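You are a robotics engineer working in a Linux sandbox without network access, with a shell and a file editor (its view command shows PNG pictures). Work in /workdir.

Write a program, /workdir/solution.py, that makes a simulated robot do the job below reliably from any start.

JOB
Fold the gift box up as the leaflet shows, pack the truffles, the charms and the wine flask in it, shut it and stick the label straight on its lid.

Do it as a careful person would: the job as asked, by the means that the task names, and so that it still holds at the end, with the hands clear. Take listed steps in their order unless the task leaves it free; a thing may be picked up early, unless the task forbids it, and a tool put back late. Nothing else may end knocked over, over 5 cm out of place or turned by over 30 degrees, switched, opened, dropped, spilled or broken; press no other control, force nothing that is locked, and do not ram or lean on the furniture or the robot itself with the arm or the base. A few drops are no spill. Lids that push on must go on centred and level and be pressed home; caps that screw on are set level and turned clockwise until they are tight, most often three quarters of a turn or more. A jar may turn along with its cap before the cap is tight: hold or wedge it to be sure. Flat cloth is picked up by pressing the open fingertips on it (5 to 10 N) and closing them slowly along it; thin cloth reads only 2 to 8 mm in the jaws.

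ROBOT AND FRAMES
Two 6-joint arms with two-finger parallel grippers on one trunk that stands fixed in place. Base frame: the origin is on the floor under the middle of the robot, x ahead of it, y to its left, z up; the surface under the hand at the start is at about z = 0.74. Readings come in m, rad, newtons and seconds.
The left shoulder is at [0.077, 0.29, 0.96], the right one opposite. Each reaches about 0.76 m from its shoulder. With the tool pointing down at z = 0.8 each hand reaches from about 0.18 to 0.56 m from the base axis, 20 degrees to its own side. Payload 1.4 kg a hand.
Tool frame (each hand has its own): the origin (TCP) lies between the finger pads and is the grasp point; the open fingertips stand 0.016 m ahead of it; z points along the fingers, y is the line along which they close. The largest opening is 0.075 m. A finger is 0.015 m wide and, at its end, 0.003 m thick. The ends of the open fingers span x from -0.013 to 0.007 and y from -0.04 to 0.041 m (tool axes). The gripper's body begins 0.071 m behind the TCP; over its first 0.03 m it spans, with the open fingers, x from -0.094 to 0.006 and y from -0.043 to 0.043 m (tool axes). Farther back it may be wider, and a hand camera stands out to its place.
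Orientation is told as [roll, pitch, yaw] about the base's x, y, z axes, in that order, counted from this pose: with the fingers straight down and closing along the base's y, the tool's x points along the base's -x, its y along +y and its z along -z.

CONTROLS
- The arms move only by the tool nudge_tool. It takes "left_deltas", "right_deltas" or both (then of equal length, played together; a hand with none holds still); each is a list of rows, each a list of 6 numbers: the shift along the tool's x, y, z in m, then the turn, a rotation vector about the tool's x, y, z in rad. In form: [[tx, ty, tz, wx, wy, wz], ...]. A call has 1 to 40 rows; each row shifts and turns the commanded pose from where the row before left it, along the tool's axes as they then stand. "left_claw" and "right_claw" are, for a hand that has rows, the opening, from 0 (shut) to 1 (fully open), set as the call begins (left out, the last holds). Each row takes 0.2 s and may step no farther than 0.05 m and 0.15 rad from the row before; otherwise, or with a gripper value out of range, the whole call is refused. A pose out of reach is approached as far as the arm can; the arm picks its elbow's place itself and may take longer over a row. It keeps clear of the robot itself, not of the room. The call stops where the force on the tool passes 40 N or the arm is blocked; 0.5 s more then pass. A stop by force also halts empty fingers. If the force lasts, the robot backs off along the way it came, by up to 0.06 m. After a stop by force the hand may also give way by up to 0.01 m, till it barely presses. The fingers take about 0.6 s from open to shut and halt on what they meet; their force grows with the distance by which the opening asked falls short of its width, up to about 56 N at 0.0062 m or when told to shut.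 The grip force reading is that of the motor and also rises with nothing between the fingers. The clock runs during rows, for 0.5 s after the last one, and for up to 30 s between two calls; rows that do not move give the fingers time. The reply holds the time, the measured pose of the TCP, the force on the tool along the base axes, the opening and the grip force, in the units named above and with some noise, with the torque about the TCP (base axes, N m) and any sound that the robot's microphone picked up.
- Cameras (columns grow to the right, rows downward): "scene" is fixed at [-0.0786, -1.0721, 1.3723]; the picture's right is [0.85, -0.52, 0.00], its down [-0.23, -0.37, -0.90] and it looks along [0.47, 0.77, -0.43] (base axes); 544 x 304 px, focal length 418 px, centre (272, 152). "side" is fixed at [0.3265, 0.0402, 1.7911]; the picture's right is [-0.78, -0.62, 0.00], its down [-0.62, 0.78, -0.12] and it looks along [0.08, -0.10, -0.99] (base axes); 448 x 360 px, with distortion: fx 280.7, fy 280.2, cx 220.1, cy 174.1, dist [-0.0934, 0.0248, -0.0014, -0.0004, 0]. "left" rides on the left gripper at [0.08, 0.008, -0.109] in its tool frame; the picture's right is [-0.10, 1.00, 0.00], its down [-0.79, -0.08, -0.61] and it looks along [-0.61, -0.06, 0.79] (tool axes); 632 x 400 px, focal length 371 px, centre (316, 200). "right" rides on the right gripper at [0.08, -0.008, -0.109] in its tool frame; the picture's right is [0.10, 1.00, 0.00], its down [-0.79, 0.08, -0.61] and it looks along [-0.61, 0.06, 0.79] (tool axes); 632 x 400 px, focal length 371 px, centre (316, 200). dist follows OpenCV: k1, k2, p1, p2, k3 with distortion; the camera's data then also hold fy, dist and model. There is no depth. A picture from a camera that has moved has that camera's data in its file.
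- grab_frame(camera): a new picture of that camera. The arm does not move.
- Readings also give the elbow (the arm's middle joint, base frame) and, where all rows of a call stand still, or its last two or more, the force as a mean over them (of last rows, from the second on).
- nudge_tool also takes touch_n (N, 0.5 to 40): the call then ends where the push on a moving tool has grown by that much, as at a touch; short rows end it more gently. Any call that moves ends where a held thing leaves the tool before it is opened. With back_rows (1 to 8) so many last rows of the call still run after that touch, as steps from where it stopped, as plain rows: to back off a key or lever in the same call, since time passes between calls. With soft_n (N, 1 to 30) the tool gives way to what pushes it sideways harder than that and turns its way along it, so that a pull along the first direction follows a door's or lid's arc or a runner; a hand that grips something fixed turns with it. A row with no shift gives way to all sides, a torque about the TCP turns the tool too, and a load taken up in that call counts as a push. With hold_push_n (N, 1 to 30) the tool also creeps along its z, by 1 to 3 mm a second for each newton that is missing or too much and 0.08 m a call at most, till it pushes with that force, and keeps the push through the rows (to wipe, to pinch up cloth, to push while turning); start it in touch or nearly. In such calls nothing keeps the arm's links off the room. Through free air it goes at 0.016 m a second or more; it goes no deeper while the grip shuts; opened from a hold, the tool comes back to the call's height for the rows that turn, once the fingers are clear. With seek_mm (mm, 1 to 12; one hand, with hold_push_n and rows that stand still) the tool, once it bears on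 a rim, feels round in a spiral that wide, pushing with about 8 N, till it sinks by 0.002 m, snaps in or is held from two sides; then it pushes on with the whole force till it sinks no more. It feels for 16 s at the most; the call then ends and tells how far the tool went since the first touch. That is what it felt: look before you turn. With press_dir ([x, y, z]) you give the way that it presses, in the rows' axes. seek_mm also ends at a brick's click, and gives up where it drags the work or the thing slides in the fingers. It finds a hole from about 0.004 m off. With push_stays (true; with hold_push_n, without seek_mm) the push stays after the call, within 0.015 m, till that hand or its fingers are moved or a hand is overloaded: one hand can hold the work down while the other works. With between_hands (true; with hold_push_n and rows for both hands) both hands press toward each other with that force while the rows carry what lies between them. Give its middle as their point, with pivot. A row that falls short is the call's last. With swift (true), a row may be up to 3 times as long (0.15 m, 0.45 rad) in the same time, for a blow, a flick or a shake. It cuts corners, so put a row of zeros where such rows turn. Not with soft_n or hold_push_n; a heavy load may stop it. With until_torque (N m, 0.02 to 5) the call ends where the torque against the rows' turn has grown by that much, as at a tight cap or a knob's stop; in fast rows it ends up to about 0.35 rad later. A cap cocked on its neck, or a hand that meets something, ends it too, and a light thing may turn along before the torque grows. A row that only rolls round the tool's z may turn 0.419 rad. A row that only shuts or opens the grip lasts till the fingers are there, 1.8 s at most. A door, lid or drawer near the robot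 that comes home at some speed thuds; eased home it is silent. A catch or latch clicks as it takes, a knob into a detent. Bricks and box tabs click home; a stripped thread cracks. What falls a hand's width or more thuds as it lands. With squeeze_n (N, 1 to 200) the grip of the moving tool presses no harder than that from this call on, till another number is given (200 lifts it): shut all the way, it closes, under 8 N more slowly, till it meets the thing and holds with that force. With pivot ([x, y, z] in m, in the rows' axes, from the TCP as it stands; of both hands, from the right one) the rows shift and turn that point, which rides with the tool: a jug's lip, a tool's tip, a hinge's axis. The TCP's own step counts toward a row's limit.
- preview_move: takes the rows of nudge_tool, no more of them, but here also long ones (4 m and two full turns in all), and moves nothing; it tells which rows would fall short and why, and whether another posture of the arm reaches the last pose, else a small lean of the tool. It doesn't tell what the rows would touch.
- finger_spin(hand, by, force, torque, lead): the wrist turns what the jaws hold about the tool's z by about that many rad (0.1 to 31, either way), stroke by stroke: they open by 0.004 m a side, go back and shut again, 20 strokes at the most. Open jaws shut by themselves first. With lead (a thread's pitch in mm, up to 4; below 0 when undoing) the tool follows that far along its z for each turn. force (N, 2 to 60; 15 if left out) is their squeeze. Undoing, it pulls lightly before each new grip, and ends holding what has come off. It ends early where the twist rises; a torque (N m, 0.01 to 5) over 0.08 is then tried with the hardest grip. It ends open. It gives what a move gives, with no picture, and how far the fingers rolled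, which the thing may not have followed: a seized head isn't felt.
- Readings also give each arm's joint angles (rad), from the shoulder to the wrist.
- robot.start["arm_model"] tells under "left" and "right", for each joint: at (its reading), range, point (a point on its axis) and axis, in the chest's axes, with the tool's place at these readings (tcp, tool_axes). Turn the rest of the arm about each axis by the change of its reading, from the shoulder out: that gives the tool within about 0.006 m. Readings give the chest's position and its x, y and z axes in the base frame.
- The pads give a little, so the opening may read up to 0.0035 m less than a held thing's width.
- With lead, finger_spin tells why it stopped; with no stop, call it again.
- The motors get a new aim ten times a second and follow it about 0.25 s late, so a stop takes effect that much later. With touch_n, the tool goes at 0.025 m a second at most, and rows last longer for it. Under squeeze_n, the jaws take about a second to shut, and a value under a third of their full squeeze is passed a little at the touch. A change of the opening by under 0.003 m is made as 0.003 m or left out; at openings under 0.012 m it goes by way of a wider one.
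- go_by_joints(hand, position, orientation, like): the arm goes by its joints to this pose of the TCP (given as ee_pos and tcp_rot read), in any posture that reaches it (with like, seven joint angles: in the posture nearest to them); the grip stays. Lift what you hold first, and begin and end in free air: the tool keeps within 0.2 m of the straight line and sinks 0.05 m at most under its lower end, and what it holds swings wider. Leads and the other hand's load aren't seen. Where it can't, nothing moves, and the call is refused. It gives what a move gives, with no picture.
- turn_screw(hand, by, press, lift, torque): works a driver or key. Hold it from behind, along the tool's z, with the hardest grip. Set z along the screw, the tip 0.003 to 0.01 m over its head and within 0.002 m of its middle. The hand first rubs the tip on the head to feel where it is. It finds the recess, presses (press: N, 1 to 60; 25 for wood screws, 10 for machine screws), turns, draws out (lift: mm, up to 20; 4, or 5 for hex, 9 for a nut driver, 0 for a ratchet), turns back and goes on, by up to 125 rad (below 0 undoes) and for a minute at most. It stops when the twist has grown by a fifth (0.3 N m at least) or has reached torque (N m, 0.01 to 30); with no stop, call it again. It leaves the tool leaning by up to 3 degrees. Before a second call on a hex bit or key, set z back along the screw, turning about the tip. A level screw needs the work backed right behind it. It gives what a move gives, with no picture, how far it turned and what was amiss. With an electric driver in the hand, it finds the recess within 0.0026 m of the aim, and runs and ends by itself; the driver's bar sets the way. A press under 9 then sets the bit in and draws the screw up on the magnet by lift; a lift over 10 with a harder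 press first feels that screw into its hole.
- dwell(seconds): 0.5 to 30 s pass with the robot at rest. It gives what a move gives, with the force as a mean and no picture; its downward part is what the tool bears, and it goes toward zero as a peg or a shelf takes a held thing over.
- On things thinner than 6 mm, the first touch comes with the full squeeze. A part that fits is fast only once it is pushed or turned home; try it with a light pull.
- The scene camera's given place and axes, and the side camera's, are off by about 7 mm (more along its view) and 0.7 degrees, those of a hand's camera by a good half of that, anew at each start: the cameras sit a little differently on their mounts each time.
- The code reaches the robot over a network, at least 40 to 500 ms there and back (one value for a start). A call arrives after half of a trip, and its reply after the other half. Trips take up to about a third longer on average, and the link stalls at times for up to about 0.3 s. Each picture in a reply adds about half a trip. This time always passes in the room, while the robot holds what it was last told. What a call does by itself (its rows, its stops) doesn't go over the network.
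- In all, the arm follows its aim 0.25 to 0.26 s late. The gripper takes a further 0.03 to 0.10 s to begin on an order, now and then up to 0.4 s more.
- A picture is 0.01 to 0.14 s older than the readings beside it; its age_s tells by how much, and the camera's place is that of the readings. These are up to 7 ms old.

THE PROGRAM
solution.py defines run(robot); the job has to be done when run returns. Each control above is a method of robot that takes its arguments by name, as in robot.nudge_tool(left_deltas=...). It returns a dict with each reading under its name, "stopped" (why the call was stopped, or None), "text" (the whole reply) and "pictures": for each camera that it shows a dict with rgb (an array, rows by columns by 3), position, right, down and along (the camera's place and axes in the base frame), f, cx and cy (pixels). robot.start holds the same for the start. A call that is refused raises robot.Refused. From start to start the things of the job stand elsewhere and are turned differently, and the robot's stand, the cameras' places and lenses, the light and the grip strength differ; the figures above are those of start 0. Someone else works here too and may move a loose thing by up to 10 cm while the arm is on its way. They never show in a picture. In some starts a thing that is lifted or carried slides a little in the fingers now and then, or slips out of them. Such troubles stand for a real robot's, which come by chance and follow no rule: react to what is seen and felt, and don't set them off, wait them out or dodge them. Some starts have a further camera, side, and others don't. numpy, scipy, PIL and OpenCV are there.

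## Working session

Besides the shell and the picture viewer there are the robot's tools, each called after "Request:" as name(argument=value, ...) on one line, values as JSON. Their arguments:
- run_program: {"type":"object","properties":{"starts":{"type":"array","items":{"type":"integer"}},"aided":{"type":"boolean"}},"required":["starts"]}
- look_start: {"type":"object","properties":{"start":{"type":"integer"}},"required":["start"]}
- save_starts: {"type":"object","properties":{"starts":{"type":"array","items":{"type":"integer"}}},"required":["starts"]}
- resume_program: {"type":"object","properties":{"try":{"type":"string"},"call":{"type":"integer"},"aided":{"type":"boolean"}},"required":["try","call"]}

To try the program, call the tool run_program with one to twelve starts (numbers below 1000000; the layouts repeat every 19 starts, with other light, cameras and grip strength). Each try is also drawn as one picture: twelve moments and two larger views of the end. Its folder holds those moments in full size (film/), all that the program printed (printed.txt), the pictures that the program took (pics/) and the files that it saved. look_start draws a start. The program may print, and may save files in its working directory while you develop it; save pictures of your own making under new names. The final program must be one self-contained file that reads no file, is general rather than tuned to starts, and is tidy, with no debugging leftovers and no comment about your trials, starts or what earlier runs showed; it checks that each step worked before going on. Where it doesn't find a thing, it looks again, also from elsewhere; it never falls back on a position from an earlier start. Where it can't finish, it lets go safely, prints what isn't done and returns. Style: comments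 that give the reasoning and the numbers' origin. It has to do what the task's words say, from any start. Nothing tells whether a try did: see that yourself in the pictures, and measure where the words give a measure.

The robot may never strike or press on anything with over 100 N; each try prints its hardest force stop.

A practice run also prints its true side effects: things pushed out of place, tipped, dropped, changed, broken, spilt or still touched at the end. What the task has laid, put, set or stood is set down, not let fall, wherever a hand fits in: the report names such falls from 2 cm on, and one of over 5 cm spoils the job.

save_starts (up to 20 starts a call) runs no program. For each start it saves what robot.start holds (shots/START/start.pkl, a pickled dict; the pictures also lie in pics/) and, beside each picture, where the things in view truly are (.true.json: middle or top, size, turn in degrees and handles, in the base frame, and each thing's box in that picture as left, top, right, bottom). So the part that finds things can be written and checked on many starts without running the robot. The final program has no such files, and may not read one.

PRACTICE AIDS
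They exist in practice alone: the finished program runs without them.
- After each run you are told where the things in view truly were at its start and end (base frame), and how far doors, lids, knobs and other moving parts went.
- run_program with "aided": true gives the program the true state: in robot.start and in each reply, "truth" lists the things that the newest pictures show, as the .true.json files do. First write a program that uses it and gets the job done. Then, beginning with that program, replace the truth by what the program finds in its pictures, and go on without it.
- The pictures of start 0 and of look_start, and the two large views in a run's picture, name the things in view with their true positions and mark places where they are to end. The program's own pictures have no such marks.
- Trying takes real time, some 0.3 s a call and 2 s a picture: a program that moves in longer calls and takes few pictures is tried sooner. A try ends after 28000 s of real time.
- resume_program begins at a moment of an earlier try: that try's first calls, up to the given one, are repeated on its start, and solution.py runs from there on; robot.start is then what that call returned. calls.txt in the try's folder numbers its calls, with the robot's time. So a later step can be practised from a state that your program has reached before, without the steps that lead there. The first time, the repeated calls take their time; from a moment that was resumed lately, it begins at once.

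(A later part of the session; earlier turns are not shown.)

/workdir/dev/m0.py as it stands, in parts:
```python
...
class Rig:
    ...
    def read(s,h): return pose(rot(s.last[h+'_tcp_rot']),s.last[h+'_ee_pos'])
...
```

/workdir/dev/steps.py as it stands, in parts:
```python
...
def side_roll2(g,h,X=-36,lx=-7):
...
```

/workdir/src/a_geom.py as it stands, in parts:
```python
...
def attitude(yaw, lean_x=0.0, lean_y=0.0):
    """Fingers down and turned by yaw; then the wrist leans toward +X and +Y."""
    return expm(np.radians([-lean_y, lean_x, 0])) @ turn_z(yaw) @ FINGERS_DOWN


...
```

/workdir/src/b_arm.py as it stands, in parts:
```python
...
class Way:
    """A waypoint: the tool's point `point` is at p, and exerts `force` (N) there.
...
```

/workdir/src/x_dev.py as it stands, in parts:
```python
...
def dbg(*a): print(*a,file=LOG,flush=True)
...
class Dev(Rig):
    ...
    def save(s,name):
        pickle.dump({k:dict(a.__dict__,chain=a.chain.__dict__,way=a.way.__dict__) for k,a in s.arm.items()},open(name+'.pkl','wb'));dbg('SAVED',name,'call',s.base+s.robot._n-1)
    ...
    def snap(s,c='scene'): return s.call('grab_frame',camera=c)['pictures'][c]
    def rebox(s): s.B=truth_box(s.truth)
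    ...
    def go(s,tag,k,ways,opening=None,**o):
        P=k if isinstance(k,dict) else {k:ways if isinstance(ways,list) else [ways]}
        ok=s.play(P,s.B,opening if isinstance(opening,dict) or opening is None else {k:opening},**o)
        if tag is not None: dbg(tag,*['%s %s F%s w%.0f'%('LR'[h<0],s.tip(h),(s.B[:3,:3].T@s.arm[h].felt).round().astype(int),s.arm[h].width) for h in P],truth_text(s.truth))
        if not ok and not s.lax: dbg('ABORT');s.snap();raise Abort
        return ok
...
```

```bash
cd /workdir; cat dev/steps.py dev/g6.py; cat tools/mk.sh tools/last.sh
```

```text
GY=62

def lift_front(g,s,N=9,F=21):
    H=attitude(s*50,11,-s*37);hc=lowest(H);hp=(-3,s*12,1.5);w=40;pad=(0,-s*w/2,16);Y=s*48
    R=attitude(-90*s,-4,0)
    g.go('',{-s:[Way(H,(0,-s*70,120),hc),Way(H,(*hp[:2],20),hc)],s:[Way(R,(-136,Y+s*80,150),pad),Way(R,(-136,Y,20),pad)]},None,opening={-s:0,s:w})
    g.touch(-s,H,hp[:2],1.5,hc);g.rebox()
    g.go(None,{s:[Way(R,(-135,Y,15),pad)],-s:[Way(H,hp,hc,force=(0,0,-F))]},None)
    g.touch(s,R,(-135,Y),0,pad,7)
    g.go('sl',s,[Way(R,(-135,Y,0),pad,(0,0,-4)),Way(R,(-125,Y,0),pad,(3,0,-4),step=4,rest=1)])
    g.go('in',{s:[Way(R,(-127.5,Y,0),pad,(N*k,0,-3)) for k in(.5,.67,.84,1)],-s:[Way(H,hp,hc,force=(-.65*N*k,0,-F)) for k in(.4,.6,.8,1)]},None)
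    def at(th,z,lean,N,up=0): return Way(attitude(-90*s,-lean,0),(-56.5-71*cosd(th)+(71*sind(th)-z)*np.tan(np.radians(lean)),Y,z),pad,(N,0,up))
    g.go('up',s,[at(th,71*sind(th),4+th/3,N,min(th/4,2)) for th in(3,6,9,12,15,18,21,24,27)])
    g.go('back',{s:[at(27,33,15,4),at(24,32,16,0),Way(attitude(-90*s,-17,0),(-134,Y,25),pad),Way(attitude(-90*s,-17,0),(-134,Y,4),pad,step=9)],-s:[Way(H,hp,hc,force=(-k,0,-17)) for k in(3,0,0,0)]},None)
    g.touch(s,attitude(-90*s,-17,0),(-133,Y),0,pad,6)
    g.go('in2',{s:[at(4,1,17,k) for k in(1,3,5,6)],-s:[Way(H,hp,hc,force=(-k,0,-17)) for k in(1,2,3,4)]},None)
    g.go('up',s,[at(th,71*sind(th)-4,17,6,2) for th in(8,12,17,22,27)])
    g.go('up',{s:[at(th,71*sind(th)-d,18,n,1) for th,d,n in((33,4,5.5),(40,5,5),(47,8,4),(54,13,3.5),(62,22,3))],-s:[Way(H,hp,hc,force=(-k,0,-17)) for k in(4,3,3,2,2)]},None)
    G=grasp(s,-18);p=(-56.5-28*cosd(72),s*GY,28*sind(72))
    g.go('fork',{s:[Way(G,p,step=8,rest=1)],-s:[Way(H,hp,hc,force=(0,0,-12))]},None,opening={s:20})
    g.go('grip',s,[Way(G,p,rest=3)],opening=0)
    g.go('',-s,[Way(H,(10,-s*70,100),hc)])
    if g.ang['F']<50: raise Abort
def grasp(s,lam): return expm([0,np.radians(lam),0])@attitude(-90*s,0,s*30)
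def carry(g,s,B):
    g.B=B
    def at(lam,z): return Way(grasp(s,lam),(-56.5+28*sind(lam),s*GY,z+28*cosd(lam)),step=15,rest=2)
    g.go('carry',s,[at(-15,3)]);g.go('down',s,[at(-5,0)]);g.snap();g.rebox()
def flip(g,s,top=143,dw=6):
    H=attitude(s*90,20,-s*40);hc=lowest(H);hp=(112,-s*82,1.5);Y=s*GY
    g.go('',-s,[Way(H,(117,-s*130,90),hc),Way(H,(*hp[:2],15),hc)]);g.touch(-s,H,hp[:2],1.5,hc)
    g.go('hold',-s,[Way(H,hp,hc,(0,0,-19))])
    def at(th,Fr=0,Ft=0):
        lam=min(th/3-5,8);u=np.array([-cosd(th),0,sind(th)]);t=np.array([sind(th),0,cosd(th)])
        return Way(grasp(s,lam),np.array([56.5,Y,1])+113*u+27*np.array([sind(lam),0,cosd(lam)]),force=Ft*t-Fr*u,step=12)
    for ths in((5,10,15,20,25,30),(36,42,48,54,60,66),(72,78,84,90,96,102)): g.go('f%d'%ths[-1],s,[at(th,min(th/10,10),3) for th in ths])
    g.go('off',-s,[Way(H,(150,-s*140,70),hc)]);g.go('off',-s,[Way(attitude(s*45,-10,-s*20),(130,-s*270,190),hc)])
    for ths in((110,116,122),(128,134,top)): g.go('f%d'%ths[-1],s,[at(th,10 if th<120 else 7,3) for th in ths])
    g.call("dwell",seconds=dw)
    g.snap()
    for ths in((130,120,110,100,90),(80,70,60,50,40,30,20,10,0)): g.go('b%d'%ths[-1],s,[at(th,3 if th>60 else 0,-1) for th in ths])
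    g.snap()
def over_front(g,s,Y=48):
    def at(lam,F=0): return Way(grasp(s,lam),(-56.5+28*sind(lam),s*Y,1+28*cosd(lam)),force=(0,0,-F),step=10)
    g.go('ov',s,[at(0,4),at(30,5),at(46,5)]);g.go('ov',s,[at(20,5),at(0,10)])
def back_ear(g,h,top=138):
    def at(ph,wall,yaw,lx,ly,gap=4,F=0,r=26):
        T=panel_poses({'back':wall,('back ear',h):ph})['back ear',h];return Way(attitude(h*yaw,lx,h*ly),apply(T,(56.5+r,h*128,-gap)),force=F*T[:3,2],step=8)
    w=at(0,55,10,0,49,16)
    g.go('',h,[Way(w.R,w.p+[0,h*70,70]),w],opening=0)
    for a in((0,70,10,0,49,4,1),(0,90,10,0,49,4,2),(30,90,25,-5,47,4,3),(60,90,42,-12,43,4,2),(90,90,55,-17,40,4,2),(115,88,60,-20,40,4,2),(top,84,60,-22,40,4,2)): g.go('be%d'%a[0] if a[0] in(90,top) else None,h,at(*a))
    g.call('dwell',seconds=4)
    w=at(90,85,55,-17,40,12);g.go('',h,[w,Way(w.R,w.p+[-10,h*70,70],step=20)]);g.snap()
def front_ear(g,h,top=144):
    def at(ph,yaw,lx,ly,gap=4,F=0):
        T=panel_poses({'front':90,('front ear',h):ph})['front ear',h];return Way(attitude(h*yaw,lx,h*ly),apply(T,(-56.5-42,h*126,-gap)),force=F*T[:3,2],step=8)
    w=at(0,-70,-10,25,15)
    g.go('',h,[Way(w.R,w.p+[0,h*50,90]),w],opening=0)
    for a in((0,-70,-10,25,4,2),(22,-65,-12,25,4,3),(45,-60,-14,25,4,3),(68,-55,-12,27,4,2),(90,-50,-10,30,4,2),(115,-50,-8,33,4,2),(top,-50,-8,38,4,2)): g.go('fe%d'%a[0] if a[0]==top else None,h,at(*a))
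    g.call('dwell',seconds=4);w=at(85,-50,-10,30,12);g.go('',h,[at(110,-50,-8,33),w,Way(w.R,w.p+[0,h*50,80],step=20)]);g.snap()
def hold(s,th=0,F=10,Y=62,side=0):
    lam=0;return Way(grasp(s,lam),(56.5-113*cosd(th),s*Y,28+113*sind(th)),force=(0,side,-F),step=15)

def side_raise(g,h,X=-15,top=78):
    s=-h;w=65;pad=(0,h*w/2,16)
    def at(th,r,ly,F=0): return Way(attitude(0,0,h*ly),(X,h*(93.4+r*cosd(th)+1.5*sind(th)),1.5+r*sind(th)-1.5*cosd(th)),pad,F*np.array([0,-h*sind(th),cosd(th)]),step=12)
    R=attitude(0,0,h*48);c=np.array([0,s*93,0]);Q=expm([np.radians(h*4.5),0,0]);up=hold(s,8,0).within(pose(Q,c-Q@c))
    g.go('tilt',{s:[up],h:[Way(R,(X,h*255,90),pad)]},None,opening={h:w})
    g.go('under',h,[Way(R,(X,h*253,10),pad),Way(R,(X,h*220,10),pad,step=8)])
    g.go('lower',{s:[hold(s,2,0),hold(s,0,12)],h:[at(7,125,48),at(12,122,48,.5)]},None)
    for a in((20,112,48,1),(30,102,48,2),(45,97,45,2),(60,95,38,2),(top,95,30,2)): g.go('o%d'%a[0],h,at(*a))
    g.call('dwell',seconds=3)
    g.go('out',h,[at(55,97,40),at(35,105,48),at(25,135,48),at(22,165,48),at(45,200,40)])
def hold2(h,F=8,dz=0): return Way(attitude(-90*h,0,h*28),(-56.5,h*56,45+dz),force=(0,0,-F),step=15)
def handover(g,h):
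    s=-h;w=hold2(h,0);up=-w.R[:,2]
    g.go('',h,[Way(w.R,w.p+[0,h*40,110]),Way(w.R,w.p+up*50),w],opening=26)
    g.go('grip',h,[Way(w.R,w.p,rest=3)],opening=0)
    a=hold(s,0,0);g.go('rel',s,[Way(a.R,a.p,rest=2)],opening=24);g.go('',s,[Way(a.R,a.p+[0,s*15,60]),Way(a.R,a.p+[0,s*100,90])])

def double(g,s,F=16):
    R=attitude(90*s,0,s*63);pt=(-13.7,s*39,6.8)
    def at(X,z,Y=97,f=(0,0,0),step=15,rest=0): return Way(R,(X,s*Y,z),pt,f,step,rest)
    g.go('',s,[at(20,190,150,step=40),at(58,190,112,step=40)],opening=75)
    g.go('in',s,[at(55,130,110),at(42,74,100)]);g.go('push',s,[at(0,72),at(-22,72,f=(-1.5,0,0),step=8)])
    g.go('land',s,[at(-22,62,f=(-2,0,-3),step=3),at(-22,62,f=(-4,0,-F),step=3,rest=2)])
def side_roll2(g,h,X=-36,lx=-7):
    def up(th,r,ly,F=0): return Way(attitude(0,lx,h*ly),(X,h*(93.4+r*cosd(th)+5*sind(th)),1.5+r*sind(th)-5*cosd(th)),force=F*np.array([0,-h*sind(th),cosd(th)]),step=12)
    g.go('',h,[up(45,200,40),up(20,170,40),up(22,128,40)],opening=0)
    g.go('o',h,[up(*a) for a in((45,126,40,1),(60,124,36,1.5),(75,122,28,1.5),(90,120,22,2))])
    w=75;tip=(0,-h*(w/2+1.5),16)
    def at(ps,r,ly,F=0,pt=tip):
        n=np.array([0,-h*sind(ps),cosd(ps)]);return Way(attitude(0,lx,h*ly),np.array([X,h*(90+r*cosd(ps)),72+r*sind(ps)])-3*n,pt,F*n,step=10)
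    a=at(100,50,20,2);g.go('sh',h,[Way(a.R,a.p+[0,h*2,0],tip)]);g.go('open',h,[Way(a.R,a.p,tip,rest=2)],opening=w)
    for a in((110,45,20,3),(130,42,18,3),(150,42,15,3),(170,42,12,3),(190,48,8,3),(210,54,4,3)): g.go('i%d'%a[0],h,at(*a))
    R=attitude(0,lx,0)
    for wd,z in((55,30),(40,24),(25,22),(12,22),(0,22)): g.go('p%d'%wd,h,[Way(R,(X,h*(min(95-wd/2,90)),z),rest=2)],opening=wd)
    g.snap()
    for F in(10,20): g.go('F%d'%F,h,[Way(R,(X,h*90,20),force=(0,0,-F),rest=2)])
def main(robot):
    g=Dev(robot,'cal7');s=-1;h=1
    lift_front(g,s);carry(g,s,planar(295,0,0));g.save('s2');flip(g,s);g.rebox();g.go('hold',s,hold(s));g.save('s3')
    back_ear(g,1);g.rebox();front_ear(g,1);g.rebox();g.save('s4')
    side_raise(g,h)
    g.B=planar(340,30,0);g.go('carry',s,[hold(s,1,0),hold(s,0,8)]);g.snap();g.rebox();g.save('s5')
    handover(g,h);g.go('',h,hold2(h));g.snap();g.rebox()
    front_ear(g,s);g.rebox();g.save('s6');double(g,s);g.snap();g.save('s7')
    w=hold2(h,0);g.go('rel',h,[Way(w.R,w.p,rest=2)],opening=26);g.go('',h,[Way(w.R,w.p-60*w.R[:,2]),Way(w.R,w.p+[0,90,130])]);g.snap();g.rebox();g.save('s8')
    side_roll2(g,h)
#!/bin/sh
# mk.sh experiment.py  -> solution.py
cd /workdir; cat src/a_geom.py src/b_arm.py src/x_dev.py "$@" > solution.py; python3 -m py_compile solution.py
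#!/bin/sh
cd /workdir; d=$(ls -d runs/*|tail -1); echo $d; cut -c1-${1:-200} $d/dbg.txt; ls $d/pics 2>/dev/null | grep png | tr '\n' ' '; grep -v '^truly' $d/printed.txt 2>/dev/null | tail -5
```

```bash
cd /workdir; tools/last.sh 220 | tail -42; cat tools/chk.py; cat tools/up.py tools/mont.py
```

```text
SAVED s4 call 75
tilt R [-53.9 -67.6  44.4] F[0 1 0] w2 L [-16.2 256.5  90.0] F[-3 -2  0] w65 B=68 F=83 box(321 -3 754 y1 t7) lfe=82 ro=2
under L [-16.6 221.6   9.8] F[ 2  1 -3] w65 F=83 box(321 -3 754 y1 t7) lbe=75 lfe=82 ro=2
lower R [-56.9 -66.2  26.9] F[-1 -4 20] w2 L [-14.8 215.2  25.0] F[ 2  2 -1] w65 F=90 box(322 -2 741 y0 t0) lbe=75 lfe=82 li=5 lo=10 lt=6
o20 L [-15.5 199.8  38.8] F[ 2  2 -2] w65 F=90 box(322 -2 741 y0 t0) lbe=75 lfe=82 li=8 lo=14 lt=9
o30 L [-16.3 181.6  53.6] F[ 1  2 -1] w65 F=90 box(322 -2 741 y1 t0) lbe=75 lfe=82 li=8 lo=24 lt=8
o45 L [-15.6 161.0  72.5] F[-1  1  0] w65 F=89 box(322 -2 741 y1 t0) lbe=75 lfe=85 li=6 lo=40 lt=7
o60 L [-16.2 139.2  86.1] F[ 2  2 -1] w65 F=89 box(322 -2 741 y1 t0) lbe=75 lfe=87 li=5 lo=56 lt=6
o78 L [-15.8 111.4  96.3] F[-2  2 -1] w65 F=89 box(322 -2 741 y1 t0) lbe=82 lfe=88 li=4 lo=73 lt=5
out L [-16.2 235.9 142.0] F[ 1  1 -2] w65 B=68 F=89 box(322 -2 741 y1 t0) lfe=84
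carry R [-59.1 -67.1  27.2] F[-2 -3 12] w2 B=68 F=90 box(342 23 741 y0 t0) lfe=85
SAVED s5 call 87
 L [-57.3  57.2  46.6] F[-1  0  1] w26 F=90 box(342 23 741 y0 t0) lbe=75 lfe=85 lo=35
grip L [-58.3  56.4  46.3] F[-1  1  0] w2 F=90 box(343 23 741 y0 t0) lbe=75 lfe=85 lo=35
rel R [-56.1 -62.6  27.6] F[0 2 0] w24 F=90 box(343 23 742 y0 t0) lbe=75 lfe=85 lo=35
 R [ -54.9 -162.7  118.1] F[ 1  2 -1] w24 B=68 F=90 box(343 23 742 y0 t0) lbe=75 lfe=85 lo=35
 L [-58.1  58.3  45.1] F[-1  0 14] w2 B=68 F=90 box(343 23 741 y0 t0) lbe=75 lfe=85 lo=35
 R [ -72.3 -125.9   44.1] F[ 0 -1  1] w0 F=90 box(343 23 741 y0 t0) lbe=75 lfe=84 lo=35
fe144 R [-34.1 -64.3  42.8] F[3 0 0] w0 F=90 box(348 26 741 y2 t0) lbe=75 lfe=84 lo=35 rfe=149
 R [ -21.6 -155.3  121.8] F[ 1  2 -1] w0 B=68 F=89 box(347 25 741 y2 t0) lbe=75 lfe=84 lo=35 rfe=86
SAVED s6 call 104
 R [  57.8 -112.3  191.5] F[-4  1  0] w75 B=68 F=89 box(347 25 741 y2 t0) lbe=75 lfe=84 lo=35
in R [  43.0 -101.3   76.0] F[ 2 -1 -1] w75 B=68 F=89 box(347 25 741 y2 t0) lbe=75 lfe=84 lo=35
push R [-22.1 -97.3  72.9] F[ 2  0 -2] w75 F=89 box(347 25 742 y1 t0) lbe=79 lfe=83 lo=30 rfe=86
land R [-24.8 -99.8  52.2] F[ 3 -1 16] w74 B=87 F=90 box(347 25 741 y1 t0) lbe=78 lfe=83 lo=26 rfe=86
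SAVED s7 call 109
rel L [-57.3  55.8  46.8] F[0 1 0] w26 B=87 F=90 box(347 25 742 y1 t0) lbe=76 lfe=83 lo=24 rfe=86
 L [-57.1 146.8 174.3] F[-2  1 -2] w26 B=87 F=91 box(347 25 742 y1 t0) rfe=86
SAVED s8 call 112
 L [-36.2 215.2  45.1] F[1 1 0] w0 B=86 box(347 25 742 y1 t0) lo=26 rfe=86
o L [-36.2  93.5 123.6] F[-1  2  0] w0 box(346 25 742 y1 t0) lfe=89 li=4 lo=87 lt=5 rfe=86
sh L [-36.5  86.6 122.4] F[2 0 0] w0 box(346 25 742 y1 t0) lfe=89 li=3 lo=73 lt=4 rfe=86
open L [-36.7  86.5 121.1] F[ 1  0 -1] w75 box(346 25 742 y1 t0) lfe=90 li=4 lo=90 lt=5 rfe=86
i110 L [-36.6  74.4 117.7] F[-2  3  1] w75 box(346 25 742 y1 t0) lfe=90 li=11 lo=90 lt=13 rfe=86
i130 L [-36.6  61.7 108.8] F[-1  2  2] w75 box(346 25 741 y1 t0) lbe=90 lfe=90 li=14 lo=90 lt=30 rfe=86
i150 L [-36.4  52.3  97.2] F[-2  2  2] w75 box(346 25 741 y1 t0) lbe=90 lfe=90 li=14 lo=90 lt=48 rfe=86
i170 L [-36.5  48.3  83.0] F[-3  1  2] w75 box(346 25 741 y1 t0) lbe=90 lfe=90 li=13 lo=90 lt=69 rfe=86
i190 L [-39.1  46.7  72.6] F[ 2 10 27] w74 box(346 25 741 y1 t0) lbe=90 lfe=90 li=20 lo=90 lt=71 rfe=86
   !! stopped in row 2 (left hand): the force on the tool passed its limit at 56 N (the readings are from after the stop); the commanded pose is now the measured one
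i210 L [-40.5  83.4  70.5] F[ 1  4 15] w75 F=92 box(342 23 741 y1 t0) lbe=90 lfe=90 li=21 lo=90 lt=70 rfe=86
ABORT
048_scene.png 064_scene.png 068_scene.png 083_scene.png 097_scene.png 111_scene.png 118_scene.png 131_scene.png 137_scene.png 140_scene.png 152_scene.png import sys,pickle;sys.path.insert(0,'/workdir/src')
from a_geom import *
from scipy.spatial import ConvexHull,cKDTree
np.set_printoptions(precision=1,floatmode='fixed',suppress=True,linewidth=170)
_m=pickle.load(open('/workdir/v/state7.pkl','rb'))['model'];CH={s:Chain(_m[NAME[s]],pose(None,(0,0,960))) for s in(1,-1)}
def hullpts(V,step=4):
    V=np.array(V,float);H=ConvexHull(V);o=[]
    for t in V[H.simplices]:
        n=int(max(np.linalg.norm(t-np.roll(t,1,0),axis=1))/step)+1
        o+=[t[0]+(t[1]-t[0])*i/n+(t[2]-t[0])*j/n for i in range(n+1) for j in range(n+1-i)]
    o=np.array(o);return o[np.unique((o/step*1.5).round(),axis=0,return_index=True)[1]]
def boxp(x,y,z): return [(a,b,c) for a in x for b in y for c in z]
SEC=[(16,-6,3),(0,-19,6),(-10,-28,11),(-21,-37,17),(-41,-63,25),(-54,-92,25)]
FING=np.vstack([hullpts([(x,y,z) for z,xs,t in SEC[i:i+2] for x in(xs,5.5) for y in(0,t if x>0 or z>-5 else t*.6)],2.5) for i in range(5)])
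BODY=np.vstack([hullpts(boxp((-92,6),(-50,50),(-55,-80)),5),hullpts(boxp((-94,6),(-43,43),(-71,-101)),5),
  hullpts([(-44+30*cosd(a),30*sind(a),z) for a in range(0,360,30) for z in(-80,-200)],6),hullpts(boxp((64,96),(-24,24),(-93,-127)),5),hullpts(boxp((0,70),(-15,15),(-105,-125)),6)])
def handpts(w): return np.vstack([FING+[0,w/2,0],(FING+[0,w/2,0])*[1,-1,1],BODY])
def armpts(s,T,B):
    q,e=CH[s].inverse(B@T,CH[s].at);P=apply(inv(B),CH[s].forward(q)[2]);return q,e,np.vstack([np.linspace(P[2],P[3],14),np.linspace(P[3],apply(T,(-44,0,-170)),5)])
_t=np.linspace(0,1,8)[:,None];_G=np.arange(56)//8;_X=[60,0,-18,10,33,63,7,56,-104,-42,-42,-52,92,-126,45,42,35,34,20,69,9]
def ctl(s,T):
    """spheres of the controller's self-collision model, T in base frame"""
    x=_X;q,e=CH[s].inverse(T,CH[s].at);_,J,P=CH[s].forward(q);A=J[3:].T;c=apply(T,(-44,0,-170));u=P[4]-apply(T,(-44,0,-166));u/=np.linalg.norm(u);f=P[3]-P[2];f/=np.linalg.norm(f);n=np.cross(f,A[3]);n*=np.sign(n[2])
    S=[(P[2]+n*x[0],P[3]+n*x[1]-f*x[2]),(P[3]-A[3]*x[3],P[3]+A[3]*x[3]),(P[3]+u*x[4],c+u*x[5]),(c-u*x[6],c+u*x[7]),(c,apply(T,(-44,0,x[8]))),(apply(T,(x[9],0,x[11])),apply(T,(x[10],0,x[11]))),(apply(T,(x[12],0,x[13])),)*2]
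    return np.vstack([a+(b-a)*_t for a,b in S]),np.repeat(x[14:21],8),e,np.degrees(np.minimum(q-CH[s].range[:,0],CH[s].range[:,1]-q))
def ctld(a,b): return (np.linalg.norm(a[0][:,None]-b[0],axis=2)-a[1][:,None]-b[1]+np.where((_G[:,None]>=5)&(_G>=5),1e3,0)).min()
def shelf(W): return np.hypot(np.maximum(W[:,0]-120,0),np.maximum(W[:,2]-870,0)).min()-48
def pdist(name,T,P):
    L=apply(inv(T),P);O=np.array(PANELS[name][3],float);A=O[None];D=np.roll(O,-1,0)[None]-A;R=L[:,None,:2]-A
    t=np.clip((R*D).sum(2)/(D*D).sum(2),0,1);d=np.linalg.norm(R-t[...,None]*D,axis=2).min(1)
    c=D[...,0]*R[...,1]-D[...,1]*R[...,0];ins=(c>=0).all(1)|(c<=0).all(1)
    return np.hypot(np.where(ins,0,d),L[:,2]-1)
_pp=panel_poses
def panel_poses(a): return {k:a.get('root',np.eye(4))@v for k,v in _pp(a).items()}
def flipT(th):
    R=expm([0,np.radians(th),0]);p=np.array([56.5,0,1]);return pose(R,p-R@p)
def nm(n): return n if isinstance(n,str) else n[0].replace(' ear','E')+'LR'[n[1]<0]
def tool(R,p,pt=TIP): return pose(R,p)@pose(None,-np.array(pt,float))
def check(ang,hands,B=None,lim=12,skip=18):
    """hands={s:(T,width)}; prints near things. points within `skip` of the tip plane are reported separately"""
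    B=planar(340,0,0) if B is None else B;PP=panel_poses(ang);o=[];C={}
    for s,(T,w) in hands.items():
        H=handpts(w);P=apply(T,H);far=H[:,2]<16-skip;q,e,A=armpts(s,T,B);C[s]=(P,A);r=[]
        mg=np.degrees(np.minimum(q-CH[s].range[:,0],CH[s].range[:,1]-q))
        if e>1 or mg.min()<6: r.append('REACH e%.0f j%d:%.0f'%(e,mg.argmin()+1,mg.min()))
        if P[far,2].min()<lim-4: r.append('table:%.0f'%P[far,2].min())
        sh=shelf(apply(B,P))
        if sh<10: r.append('shelf:%.0f'%sh)
        for n in PANELS:
            d=pdist(n,PP[n],P);da=pdist(n,PP[n],A).min()-38;k=np.where(far,d,99).argmin()
            if d[k]<lim: r.append('%s:%.0f@%d,%d,%d'%(nm(n),d[k],*H[k]))
            elif d.min()<lim/2: r.append('(%s:%.0f)'%(nm(n),d.min()))
            if da<lim: r.append('%s:arm%.0f'%(nm(n),da))
        o.append('LR'[s<0]+' '+' '.join(r))
    if len(C)==2:
        d=cKDTree(C[1][0]).query(C[-1][0])[0].min();d=min(d,cKDTree(C[1][1]).query(C[-1][1])[0].min()-76,*[cKDTree(C[s][0]).query(C[-s][1])[0].min()-38 for s in C]);o.append('hands:%.0f ctl:%.0f'%(d,ctld(*[ctl(s,B@hands[s][0]) for s in C])))
    return ' | '.join(o)
def draw(scenes,out='/workdir/v/a.png',views=((0,0),(90,0),(0,90)),sc=.62,cols=None):
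    rows=[]
    for ang,hands in scenes:
        ims=[];PP=panel_poses(ang)
        for az,el in views:
            V=np.array([[sind(az),-cosd(az),0],[-cosd(az)*sind(el),-sind(az)*sind(el),-cosd(el)]]);im=np.full((250,330,3),255,'u1');c=np.array([165,125+95*cosd(el)])
            f=lambda P:(np.asarray(P)@V.T*sc+c).astype('i4')
            for s,(T,w) in hands.items():
                for u in f(apply(T,handpts(w))[::2]):
                    if 0<=u[0]<330 and 0<=u[1]<250: im[u[1],u[0]]=(200,80,0) if s>0 else(0,150,0)
            for n in PANELS: cv2.polylines(im,[f(apply(PP[n],[(*p,1) for p in PANELS[n][3]]))],True,(0,0,220),1,cv2.LINE_AA)
            ims.append(im)
        rows.append(np.hstack(ims))
    cv2.imwrite(out,np.vstack(rows))
import sys,cv2
# up.py in out scale [x0 y0 x1 y1]
a=sys.argv
im=cv2.imread(a[1]); s=float(a[3])
if len(a)>4:
    x0,y0,x1,y1=map(int,a[4:8]); im=im[y0:y1,x0:x1]
cv2.imwrite(a[2],cv2.resize(im,None,fx=s,fy=s,interpolation=cv2.INTER_CUBIC))
import sys,cv2,numpy as np
# mont.py out cols scale files...
a=sys.argv; cols=int(a[2]); s=float(a[3]); fs=a[4:]
ims=[]
for f in fs:
    im=cv2.imread(f)
    if im is None: continue
    im=cv2.resize(im,None,fx=s,fy=s,interpolation=cv2.INTER_AREA if s<1 else cv2.INTER_CUBIC)
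    t='/'.join(f.split('/')[-3:]).replace('pics/','').replace('.png','')
    cv2.putText(im,t,(3,13),0,0.45,(0,0,0),3);cv2.putText(im,t,(3,13),0,0.45,(0,255,255),1)
    ims.append(im)
H=max(i.shape[0] for i in ims);W=max(i.shape[1] for i in ims)
rows=(len(ims)+cols-1)//cols
o=np.zeros((rows*H,cols*W,3),np.uint8)
for k,i in enumerate(ims):
    o[k//cols*H:k//cols*H+i.shape[0],k%cols*W:k%cols*W+i.shape[1]]=i
cv2.imwrite(a[1],o)
```

```bash
cd /workdir; ls runs/049_start7 runs/049_start7/film; cat runs/049_start7/printed.txt | tail -60 | cut -c1-250
```

```text
runs/049_start7:
calls.txt
dbg.txt
film
film.png
pics
printed.txt
s2.pkl
s3.pkl
s4.pkl
s5.pkl
s6.pkl
s7.pkl
s8.pkl
solution.py

runs/049_start7/film:
00_27s.png
01_48s.png
02_64s.png
03_89s.png
04_97s.png
05_117s.png
06_135s.png
07_151s.png
08_174s.png
09_195s.png
10_211s.png
11_229s.png
```

```bash
cd /workdir; python3 tools/up.py runs/049_start7/pics/152_scene.png v/a.png 4 130 60 380 220; ls start0/pics; python3 -c "
import cv2
print(cv2.imread('runs/049_start7/film.png').shape, cv2.imread('runs/049_start7/film/11_229s.png').shape)"
```

```text
000_left.json
000_left.png
000_right.json
000_right.png
000_scene.json
000_scene.png
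000_side.json
000_side.png
(1000, 1280, 3) (400, 640, 3)
```

View /workdir/runs/049_start7/film.png

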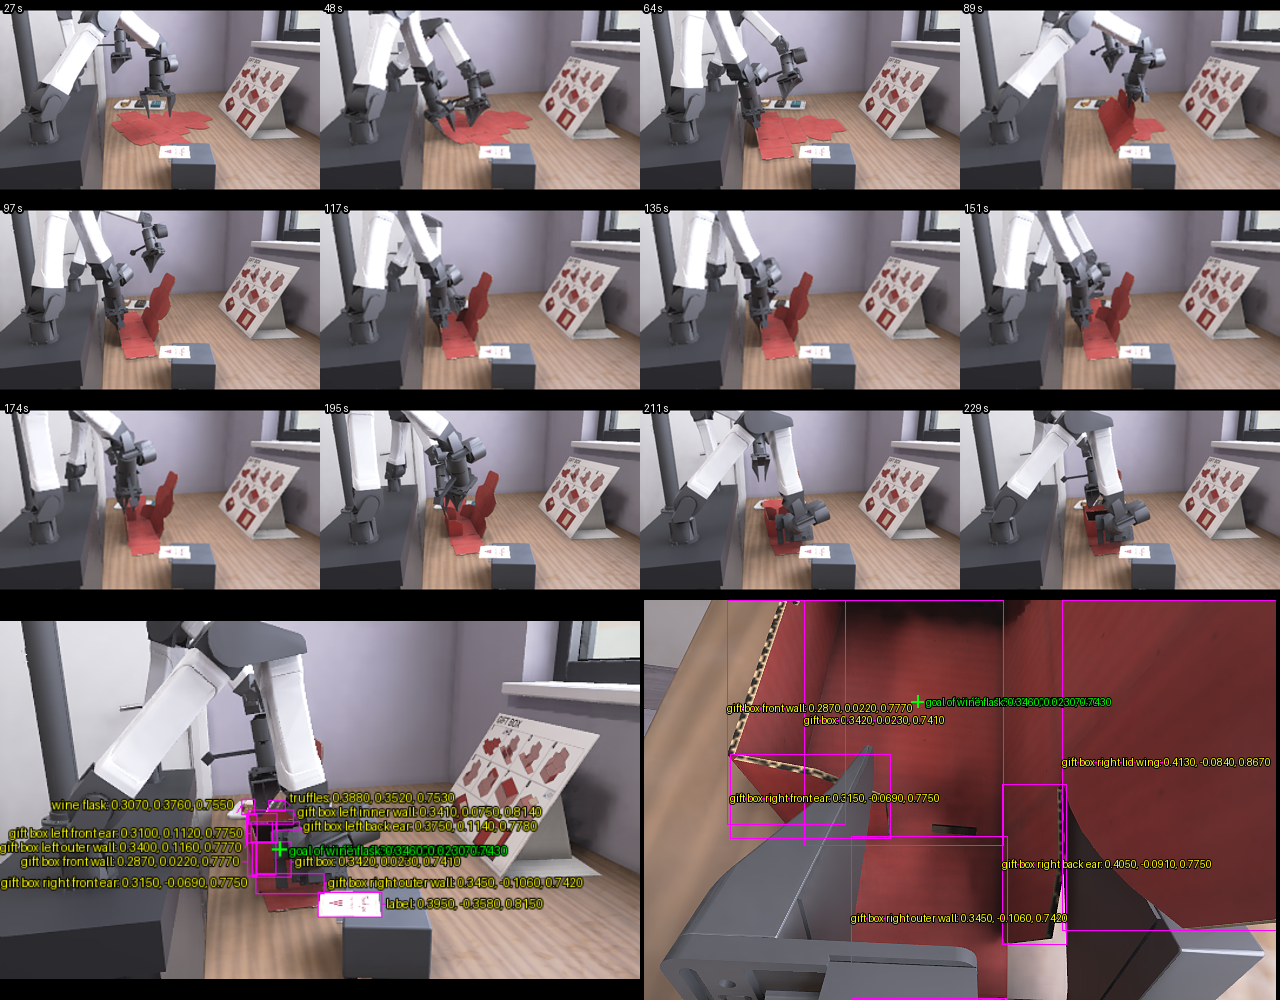

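```bash
cd /workdir; cat > dev/g7.py <<'E'
def dhold(s,z,F,X=-22,fx=-4): return Way(attitude(90*s,0,s*63),(X,s*97,z),(-13.7,s*39,6.8),(fx,0,-F),3,2)
def main(robot):
    g=Dev(robot,'049_start7/s8',112);s=-1;h=1
    for z,F in((62,10),(62,5),(62,0),(63,0),(64,0),(65,0),(66,0),(68,0)):
        g.go('z%d F%d'%(z,F),s,dhold(s,z,F));dbg('    ',g.ang['F'],g.ang['B'])
        if g.ang['F']<87.5: break
    g.save('s8')
    side_roll2(g,h)
E
tools/mk.sh dev/steps.py dev/g7.py
```

```text
(no output)
```

Request:
resume_program(try="049_start7", call=112, aided=true)

```text
start 7: the program ran to its end; ended at 241 s after 20 calls; force stops 0; side effects: gift box left side is still touched; gift box left inner is still touched; gift box right front ear is still touched; picture: runs/050_start7/film.png
truly, at the start (base frame, m): gift box middle [0.383, 0.024, 0.741], turned -70.0 degrees; truffles middle [0.388, 0.352, 0.753], turned 74.0 degrees; gift box inside top [0.387, 0.026, 0.743], turned -70.0 degrees; charms middle [0.47, 0.328, 0.753], turned 74.0 degrees; wine flask middle [0.307, 0.376, 0.755], turned 164.0 degrees; label middle [0.395, -0.358, 0.815], turned -105.0 degrees; gift box left inner wall middle [0.313, 0.218, 0.741], turned to 0.0 degrees (shut 90.0, open 0.0); gift box left wall top middle [0.326, 0.182, 0.741], turned to 0.0 degrees (shut 90.0, open 0.0); gift box left outer wall middle [0.339, 0.146, 0.741], turned to -0.0 degrees (shut 90.0, open 0.0); gift box front wall middle [0.297, -0.007, 0.741], turned to 0.0 degrees (shut 90.0, open 0.0); gift box right front ear middle [0.338, -0.115, 0.741], turned to -0.0 degrees (shut 90.0, open 0.0); gift box left back ear middle [0.429, 0.164, 0.741], turned to 0.0 degrees (shut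 90.0, open 0.0); gift box left front ear middle [0.259, 0.101, 0.741], turned to -0.0 degrees (shut 90.0, open 0.0); gift tray middle [0.388, 0.352, 0.746], turned 74.0 degrees; gift box right outer wall middle [0.428, -0.097, 0.741], turned to -0.0 degrees (shut 90.0, open 0.0); gift box left lid wing middle [0.517, 0.189, 0.741], turned to 0.0 degrees (shut 90.0, open 0.0)
truly, at the end (base frame, m): gift box middle [0.339, 0.02, 0.743], turned -91.0 degrees; truffles middle [0.388, 0.352, 0.753], turned 74.0 degrees; gift box inside top [0.343, 0.02, 0.744], turned -91.0 degrees; charms middle [0.47, 0.328, 0.753], turned 74.0 degrees; wine flask middle [0.307, 0.376, 0.755], turned 164.0 degrees; label middle [0.395, -0.358, 0.815], turned -105.0 degrees; gift box left front ear middle [0.305, 0.111, 0.779], turned to 89.5 degrees (shut 90.0, open 0.0); gift box left outer wall middle [0.341, 0.114, 0.777], turned to 89.9 degrees (shut 90.0, open 0.0); gift box left inner wall middle [0.341, 0.107, 0.78], turned to 109.4 degrees (shut 90.0, open 0.0); gift box left wall top middle [0.341, 0.111, 0.814], turned to 70.7 degrees (shut 90.0, open 0.0); gift box right back ear middle [0.397, -0.096, 0.779], turned to 0.1 degrees (shut 90.0, open 0.0); gift box left back ear middle [0.377, 0.109, 0.778], turned to 89.5 degrees (shut 90.0, open 0.0); gift box right front ear middle [0.3, -0.07, 0.782], turned to 85.9 degrees (shut 90.0, open 0.0); gift box right lid wing middle [0.409, -0.088, 0.869], turned to 1.3 degrees (shut 90.0, open 0.0); gift box right outer wall middle [0.336, -0.109, 0.745], turned to 0.1 degrees (shut 90.0, open 0.0); gift box front wall middle [0.278, 0.022, 0.778], turned to 82.0 degrees (shut 90.0, open 0.0)
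truly, parts that move: gift box left inner wall turns from 90 (shut) to 0 (open) degrees: 0 at the start, 0 to 109.9 on the way, 109.4 at the end; gift box left wall top turns from 90 (shut) to 0 (open) degrees: 0 at the start, 0 to 95.6 on the way, 70.7 at the end; gift box left outer wall turns from 90 (shut) to 0 (open) degrees: -0 at the start, -0 to 90.4 on the way, 89.9 at the end; gift box front wall turns from 90 (shut) to 0 (open) degrees: 0 at the start, -37 to 90.7 on the way, 82 at the end; gift box right front ear turns from 90 (shut) to 0 (open) degrees: -0 at the start, -0 to 149.1 on the way, 85.9 at the end; gift box left back ear turns from 90 (shut) to 0 (open) degrees: 0 at the start, 0 to 131.1 on the way, 89.5 at the end; gift box left front ear turns from 90 (shut) to 0 (open) degrees: -0 at the start, -0 to 141.7 on the way, 89.5 at the end; gift box right outer wall turns from 90 (shut) to 0 (open) degrees: -0 at the start, -3.5 to 2.3 on the way, 0.1 at the end
```

```bash
cd /workdir; tools/last.sh 170
```

```text
runs/050_start7
z62 F10 R [-25.6 -99.7  54.1] F[ 3 -1  8] w74 B=87 F=90 box(344 25 742 y1 t0) rfe=86
     90.3 86.8
z62 F5 R [-28.5 -98.5  56.7] F[1 0 1] w75 B=86 F=86 box(341 25 741 y0 t0) rfe=86
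     86.4 86.5
SAVED s8 call 114
 L [-36.3 214.2  44.5] F[0 1 0] w0 B=86 box(341 25 741 y0 t0) lo=26 rfe=86
o L [-36.8  93.6 124.7] F[-1  2  0] w0 box(339 25 742 y0 t0) lfe=89 li=3 lo=88 lt=4 rfe=87
sh L [-37.1  87.3 123.5] F[0 0 0] w0 box(339 25 741 y0 t0) lfe=87 li=3 lo=74 lt=4 rfe=87
open L [-37.4  86.9 121.8] F[-1  1  1] w75 box(339 25 745 y0 t2) lfe=90 li=4 lo=90 lt=4 rfe=89 ro=2
i110 L [-37.7  75.2 117.5] F[3 0 0] w75 box(339 25 744 y1 t1) lbe=90 lfe=90 li=10 lo=90 lt=13 rfe=89
i130 L [-39.1  64.7 107.7] F[-1  2  3] w75 box(338 22 741 y1 t0) lbe=90 lfe=90 li=13 lo=90 lt=26 rfe=91
i150 L [-39.1  54.2  96.5] F[0 1 3] w75 box(338 22 741 y1 t0) lbe=90 lfe=90 li=13 lo=90 lt=47 rfe=91
i170 L [-38.2  49.6  82.5] F[-3  1  2] w75 box(338 22 741 y1 t0) lbe=90 lfe=90 li=12 lo=90 lt=69 rfe=91
   !! the left forearm leant on something, up to 6 N
i190 L [-37.6  47.1  64.8] F[-1  3  4] w75 F=85 box(339 22 741 y0 t0) lbe=90 lfe=90 li=13 lo=90 lt=95 rfe=91
i210 L [-38.3  47.5  46.7] F[-2  2  3] w75 F=85 box(339 22 741 y0 t0) lbe=90 lfe=90 li=36 lo=90 lt=96 rfe=91
p55 L [-36.7  69.1  31.6] F[-1  1  2] w55 F=85 box(339 28 741 y-2 t0) lbe=90 lfe=90 li=38 lo=90 lt=95 rfe=85
p40 L [-37.0  74.4  25.2] F[ 1 -1  2] w40 F=85 box(339 24 741 y-2 t0) lbe=90 lfe=90 li=54 lo=90 lt=95 rfe=90
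p25 L [-37.5  80.0  23.5] F[ 1 -1  4] w24 F=85 box(338 21 741 y-2 t0) lbe=89 lfe=89 li=71 lo=89 lt=93 rfe=89
p12 L [-37.8  81.4  23.8] F[ 1 -2  5] w14 F=82 box(339 17 741 y-2 t0) lbe=89 lfe=89 li=104 lo=90 lt=71 rfe=89
p0 L [-37.5  85.3  23.6] F[-1 -3  2] w8 F=82 box(339 19 742 y-1 t1) lbe=90 lfe=90 li=110 lo=90 lt=70 rfe=87
F10 L [-38.6  86.4  22.4] F[-2  0 20] w8 F=82 box(339 20 743 y-1 t1) lbe=90 lfe=90 li=110 lo=90 lt=70 rfe=86
F20 L [-40.9  88.6  20.0] F[-3 -3 28] w8 F=82 box(339 20 743 y-1 t1) lbe=90 lfe=90 li=109 lo=90 lt=71 rfe=86
141_scene.png 161_scene.png 
```

```bash
cd /workdir; python3 - <<'E'
s=open('dev/steps.py').read()
i=s.index("    R=attitude(0,lx,0)\n    for wd,z")
s=s[:i]
open('dev/steps.py','w').write(s)
E
cat > dev/g7.py <<'E'
def dhold(s,z,F,X=-22,fx=-4): return Way(attitude(90*s,0,s*63),(X,s*97,z),(-13.7,s*39,6.8),(fx,0,-F),3,2)
def main(robot):
    g=Dev(robot,'050_start7/s8',114);s=-1;h=1
    side_roll2(g,h);X=-30;R=attitude(0,-7,0)
    for wd,z in((55,36),(40,36),(25,36)): g.go('p%d'%wd,h,[Way(R,(X,h*(min(95-wd/2,90)),z),rest=2)],opening=wd)
    g.snap();g.rebox();g.save('s9');z=36
    for sq in(5,8,12,18):
        g.go('sq%d'%sq,h,[Way(R,(X,h*89,z),rest=6)],opening=0,squeeze_n=sq);dbg(g.reply['left_grip_force'])
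        z-=7;g.go('dn',h,[Way(R,(X,h*89,z),step=3,rest=2)])
    g.go('op',h,[Way(R,(X,h*88,z),rest=3)],opening=20,squeeze_n=200);g.snap('left');g.snap('right')
E
tools/mk.sh dev/steps.py dev/g7.py
```

```text
(no output)
```

Request:
resume_program(try="050_start7", call=114, aided=true)

```text
start 7: the program ran to its end; ended at 254 s after 25 calls; force stops 0; side effects: gift box left inner is still touched; picture: runs/051_start7/film.png
truly, at the start (base frame, m): gift box middle [0.383, 0.024, 0.741], turned -70.0 degrees; truffles middle [0.388, 0.352, 0.753], turned 74.0 degrees; gift box inside top [0.387, 0.026, 0.743], turned -70.0 degrees; charms middle [0.47, 0.328, 0.753], turned 74.0 degrees; wine flask middle [0.307, 0.376, 0.755], turned 164.0 degrees; label middle [0.395, -0.358, 0.815], turned -105.0 degrees; gift box left inner wall middle [0.313, 0.218, 0.741], turned to 0.0 degrees (shut 90.0, open 0.0); gift box left wall top middle [0.326, 0.182, 0.741], turned to 0.0 degrees (shut 90.0, open 0.0); gift box left outer wall middle [0.339, 0.146, 0.741], turned to -0.0 degrees (shut 90.0, open 0.0); gift box front wall middle [0.297, -0.007, 0.741], turned to 0.0 degrees (shut 90.0, open 0.0); gift box right front ear middle [0.338, -0.115, 0.741], turned to -0.0 degrees (shut 90.0, open 0.0); gift box left back ear middle [0.429, 0.164, 0.741], turned to 0.0 degrees (shut 90.0, open 0.0); gift box left front ear middle [0.259, 0.101, 0.741], turned to -0.0 degrees (shut 90.0, open 0.0); gift tray middle [0.388, 0.352, 0.746], turned 74.0 degrees; gift box right outer wall middle [0.428, -0.097, 0.741], turned to -0.0 degrees (shut 90.0, open 0.0); gift box left lid wing middle [0.517, 0.189, 0.741], turned to 0.0 degrees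 (shut 90.0, open 0.0)
truly, at the end (base frame, m): gift box middle [0.34, 0.023, 0.741], turned -94.0 degrees; gift box inside top [0.344, 0.023, 0.743], turned -94.0 degrees; charms middle [0.47, 0.328, 0.753], turned 74.0 degrees; wine flask middle [0.307, 0.376, 0.755], turned 164.0 degrees; label middle [0.395, -0.358, 0.815], turned -105.0 degrees; gift box left front ear middle [0.31, 0.116, 0.779], turned to 89.5 degrees (shut 90.0, open 0.0); gift box left outer wall middle [0.347, 0.117, 0.777], turned to 89.6 degrees (shut 90.0, open 0.0); gift box left inner wall middle [0.346, 0.108, 0.78], turned to 104.8 degrees (shut 90.0, open 0.0); gift box right back ear middle [0.394, -0.096, 0.775], turned to 0.1 degrees (shut 90.0, open 0.0); gift box left wall top middle [0.346, 0.114, 0.814], turned to 70.5 degrees (shut 90.0, open 0.0); gift box left back ear middle [0.382, 0.111, 0.779], turned to 89.4 degrees (shut 90.0, open 0.0); gift box right lid wing middle [0.407, -0.09, 0.866], turned to 1.3 degrees (shut 90.0, open 0.0); gift box right front ear middle [0.298, -0.066, 0.779], turned to 85.9 degrees (shut 90.0, open 0.0); gift box right outer wall middle [0.332, -0.105, 0.742], turned to 0.0 degrees (shut 90.0, open 0.0); gift box front wall middle [0.279, 0.028, 0.776], turned to 81.9 degrees (shut 90.0, open 0.0); gift box back wall middle [0.402, 0.019, 0.777], turned to 82.2 degrees (shut 90.0, open 0.0)
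truly, parts that move: gift box left inner wall turns from 90 (shut) to 0 (open) degrees: 0 at the start, 0 to 104.8 on the way, 104.8 at the end; gift box left wall top turns from 90 (shut) to 0 (open) degrees: 0 at the start, 0 to 70.5 on the way, 70.5 at the end; gift box left outer wall turns from 90 (shut) to 0 (open) degrees: -0 at the start, -0 to 90.4 on the way, 89.6 at the end; gift box front wall turns from 90 (shut) to 0 (open) degrees: 0 at the start, 0 to 90.3 on the way, 81.9 at the end; gift box right front ear turns from 90 (shut) to 0 (open) degrees: -0 at the start, -0 to 91.7 on the way, 85.9 at the end; gift box left back ear turns from 90 (shut) to 0 (open) degrees: 0 at the start, 0 to 90.1 on the way, 89.4 at the end; gift box left front ear turns from 90 (shut) to 0 (open) degrees: -0 at the start, -0 to 90.1 on the way, 89.5 at the end; gift box right outer wall turns from 90 (shut) to 0 (open) degrees: -0 at the start, -0 to 2.1 on the way, 0 at the end
```

```bash
cd /workdir; tools/last.sh 170 | tail -22
```

```text
i150 L [-38.6  53.4  96.6] F[-1  2  2] w75 B=85 box(337 21 741 y1 t0) lbe=90 lfe=90 li=13 lo=90 rfe=92
i170 L [-38.6  49.1  83.0] F[-1  1  3] w75 B=85 box(337 21 741 y1 t0) lbe=90 lfe=90 li=12 lo=90 rfe=92
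i190 L [-38.9  47.0  64.8] F[2 0 3] w75 B=85 F=86 box(337 21 741 y1 t0) lbe=90 lfe=90 li=13 lo=90 rfe=92
i210 L [-38.6  47.1  46.8] F[-2  1  3] w75 B=85 F=86 box(337 21 741 y1 t0) lbe=90 lfe=90 li=36 lo=90 rfe=92
p55 L [-32.7  69.3  37.0] F[-2  2  2] w55 B=85 F=85 box(338 28 741 y-2 t0) lbe=90 lfe=90 li=35 lo=90 rfe=87
p40 L [-31.2  73.8  36.4] F[-2  2  1] w40 B=85 F=85 box(338 24 741 y-2 t0) lbe=90 lfe=90 li=46 lo=90 rfe=89
p25 L [-30.6  80.6  35.6] F[ 0 -2  0] w24 B=85 F=85 box(339 23 741 y-3 t0) lbe=90 lfe=90 li=65 lo=90 rfe=88
SAVED s9 call 128
sq5 L [-30.4  87.1  36.4] F[1 0 2] w18 B=84 F=83 box(340 25 742 y-4 t0) lbe=89 lfe=89 li=82 lo=89 rfe=86
3.9
dn L [-30.4  87.1  33.4] F[-1  1 11] w19 B=83 F=83 box(340 25 741 y-4 t0) lbe=89 lfe=89 li=82 lo=89 rfe=86
sq8 L [-30.4  87.1  33.3] F[-1  0 10] w19 B=83 F=83 box(340 25 741 y-4 t0) lbe=89 lfe=89 li=82 lo=89 rfe=86
6.5
dn L [-30.7  86.3  26.0] F[ 0 -1 12] w20 B=83 F=83 box(340 25 741 y-4 t0) lbe=89 lfe=89 li=82 lo=89 rfe=86
sq12 L [-30.9  85.9  26.0] F[-1  2 12] w20 B=83 F=83 box(340 25 741 y-4 t0) lbe=89 lfe=89 li=83 lo=89 rfe=86
9.5
dn L [-31.2  85.8  21.6] F[ 0  1 20] w21 B=83 F=83 box(340 25 741 y-4 t0) lbe=89 lfe=89 li=83 lo=89 rfe=86
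sq18 L [-31.6  85.4  21.1] F[ 0  1 20] w20 B=83 F=83 box(340 25 741 y-4 t0) lbe=89 lfe=89 li=85 lo=89 rfe=86
14.4
dn L [-31.2  86.0  11.6] F[-2  2 12] w15 B=82 F=82 box(340 24 741 y-4 t0) lbe=89 lfe=89 li=102 lo=90 rfe=86
op L [-31.9  87.8   8.8] F[-1  0  0] w20 B=82 F=82 box(340 23 741 y-4 t0) lbe=89 lfe=90 li=105 lo=90 rfe=86
160_scene.png 171_left.png 172_right.png 
```

```bash
cd /workdir; python3 tools/mont.py v/a.png 2 1 runs/051_start7/pics/171_left.png runs/051_start7/pics/172_right.png
```

```text
(no output)
```

View /workdir/v/a.png

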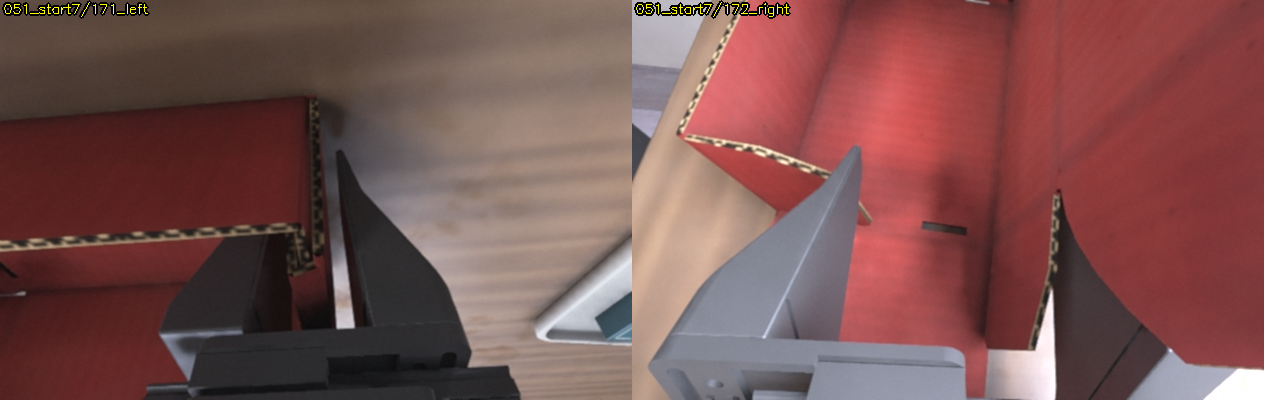

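```bash
cd /workdir; cat > dev/g7.py <<'E'
def main(robot):
    g=Dev(robot,'051_start7/s9',128);s=-1;h=1
    X=-20;R=attitude(0,-7,0);z=22
    g.go('p',h,[Way(R,(X,h*84,z),rest=2)],opening=22)
    g.go('sq',h,[Way(R,(X,h*89,z),rest=4)],opening=0);g.snap('left');g.save('s10')
    for sq in(25,12,6,3):
        g.go('sq%d'%sq,h,[Way(R,(X,h*90,z),rest=5)],opening=0,squeeze_n=sq);dbg(g.reply['left_grip_force'])
    g.go('op',h,[Way(R,(X,h*90,z),rest=3)],opening=30,squeeze_n=200);g.snap('left')
    g.go('op',h,[Way(R,(X,h*90,z+100),rest=3)]);g.snap('left')
E
tools/mk.sh dev/steps.py dev/g7.py
```

```text
(no output)
```

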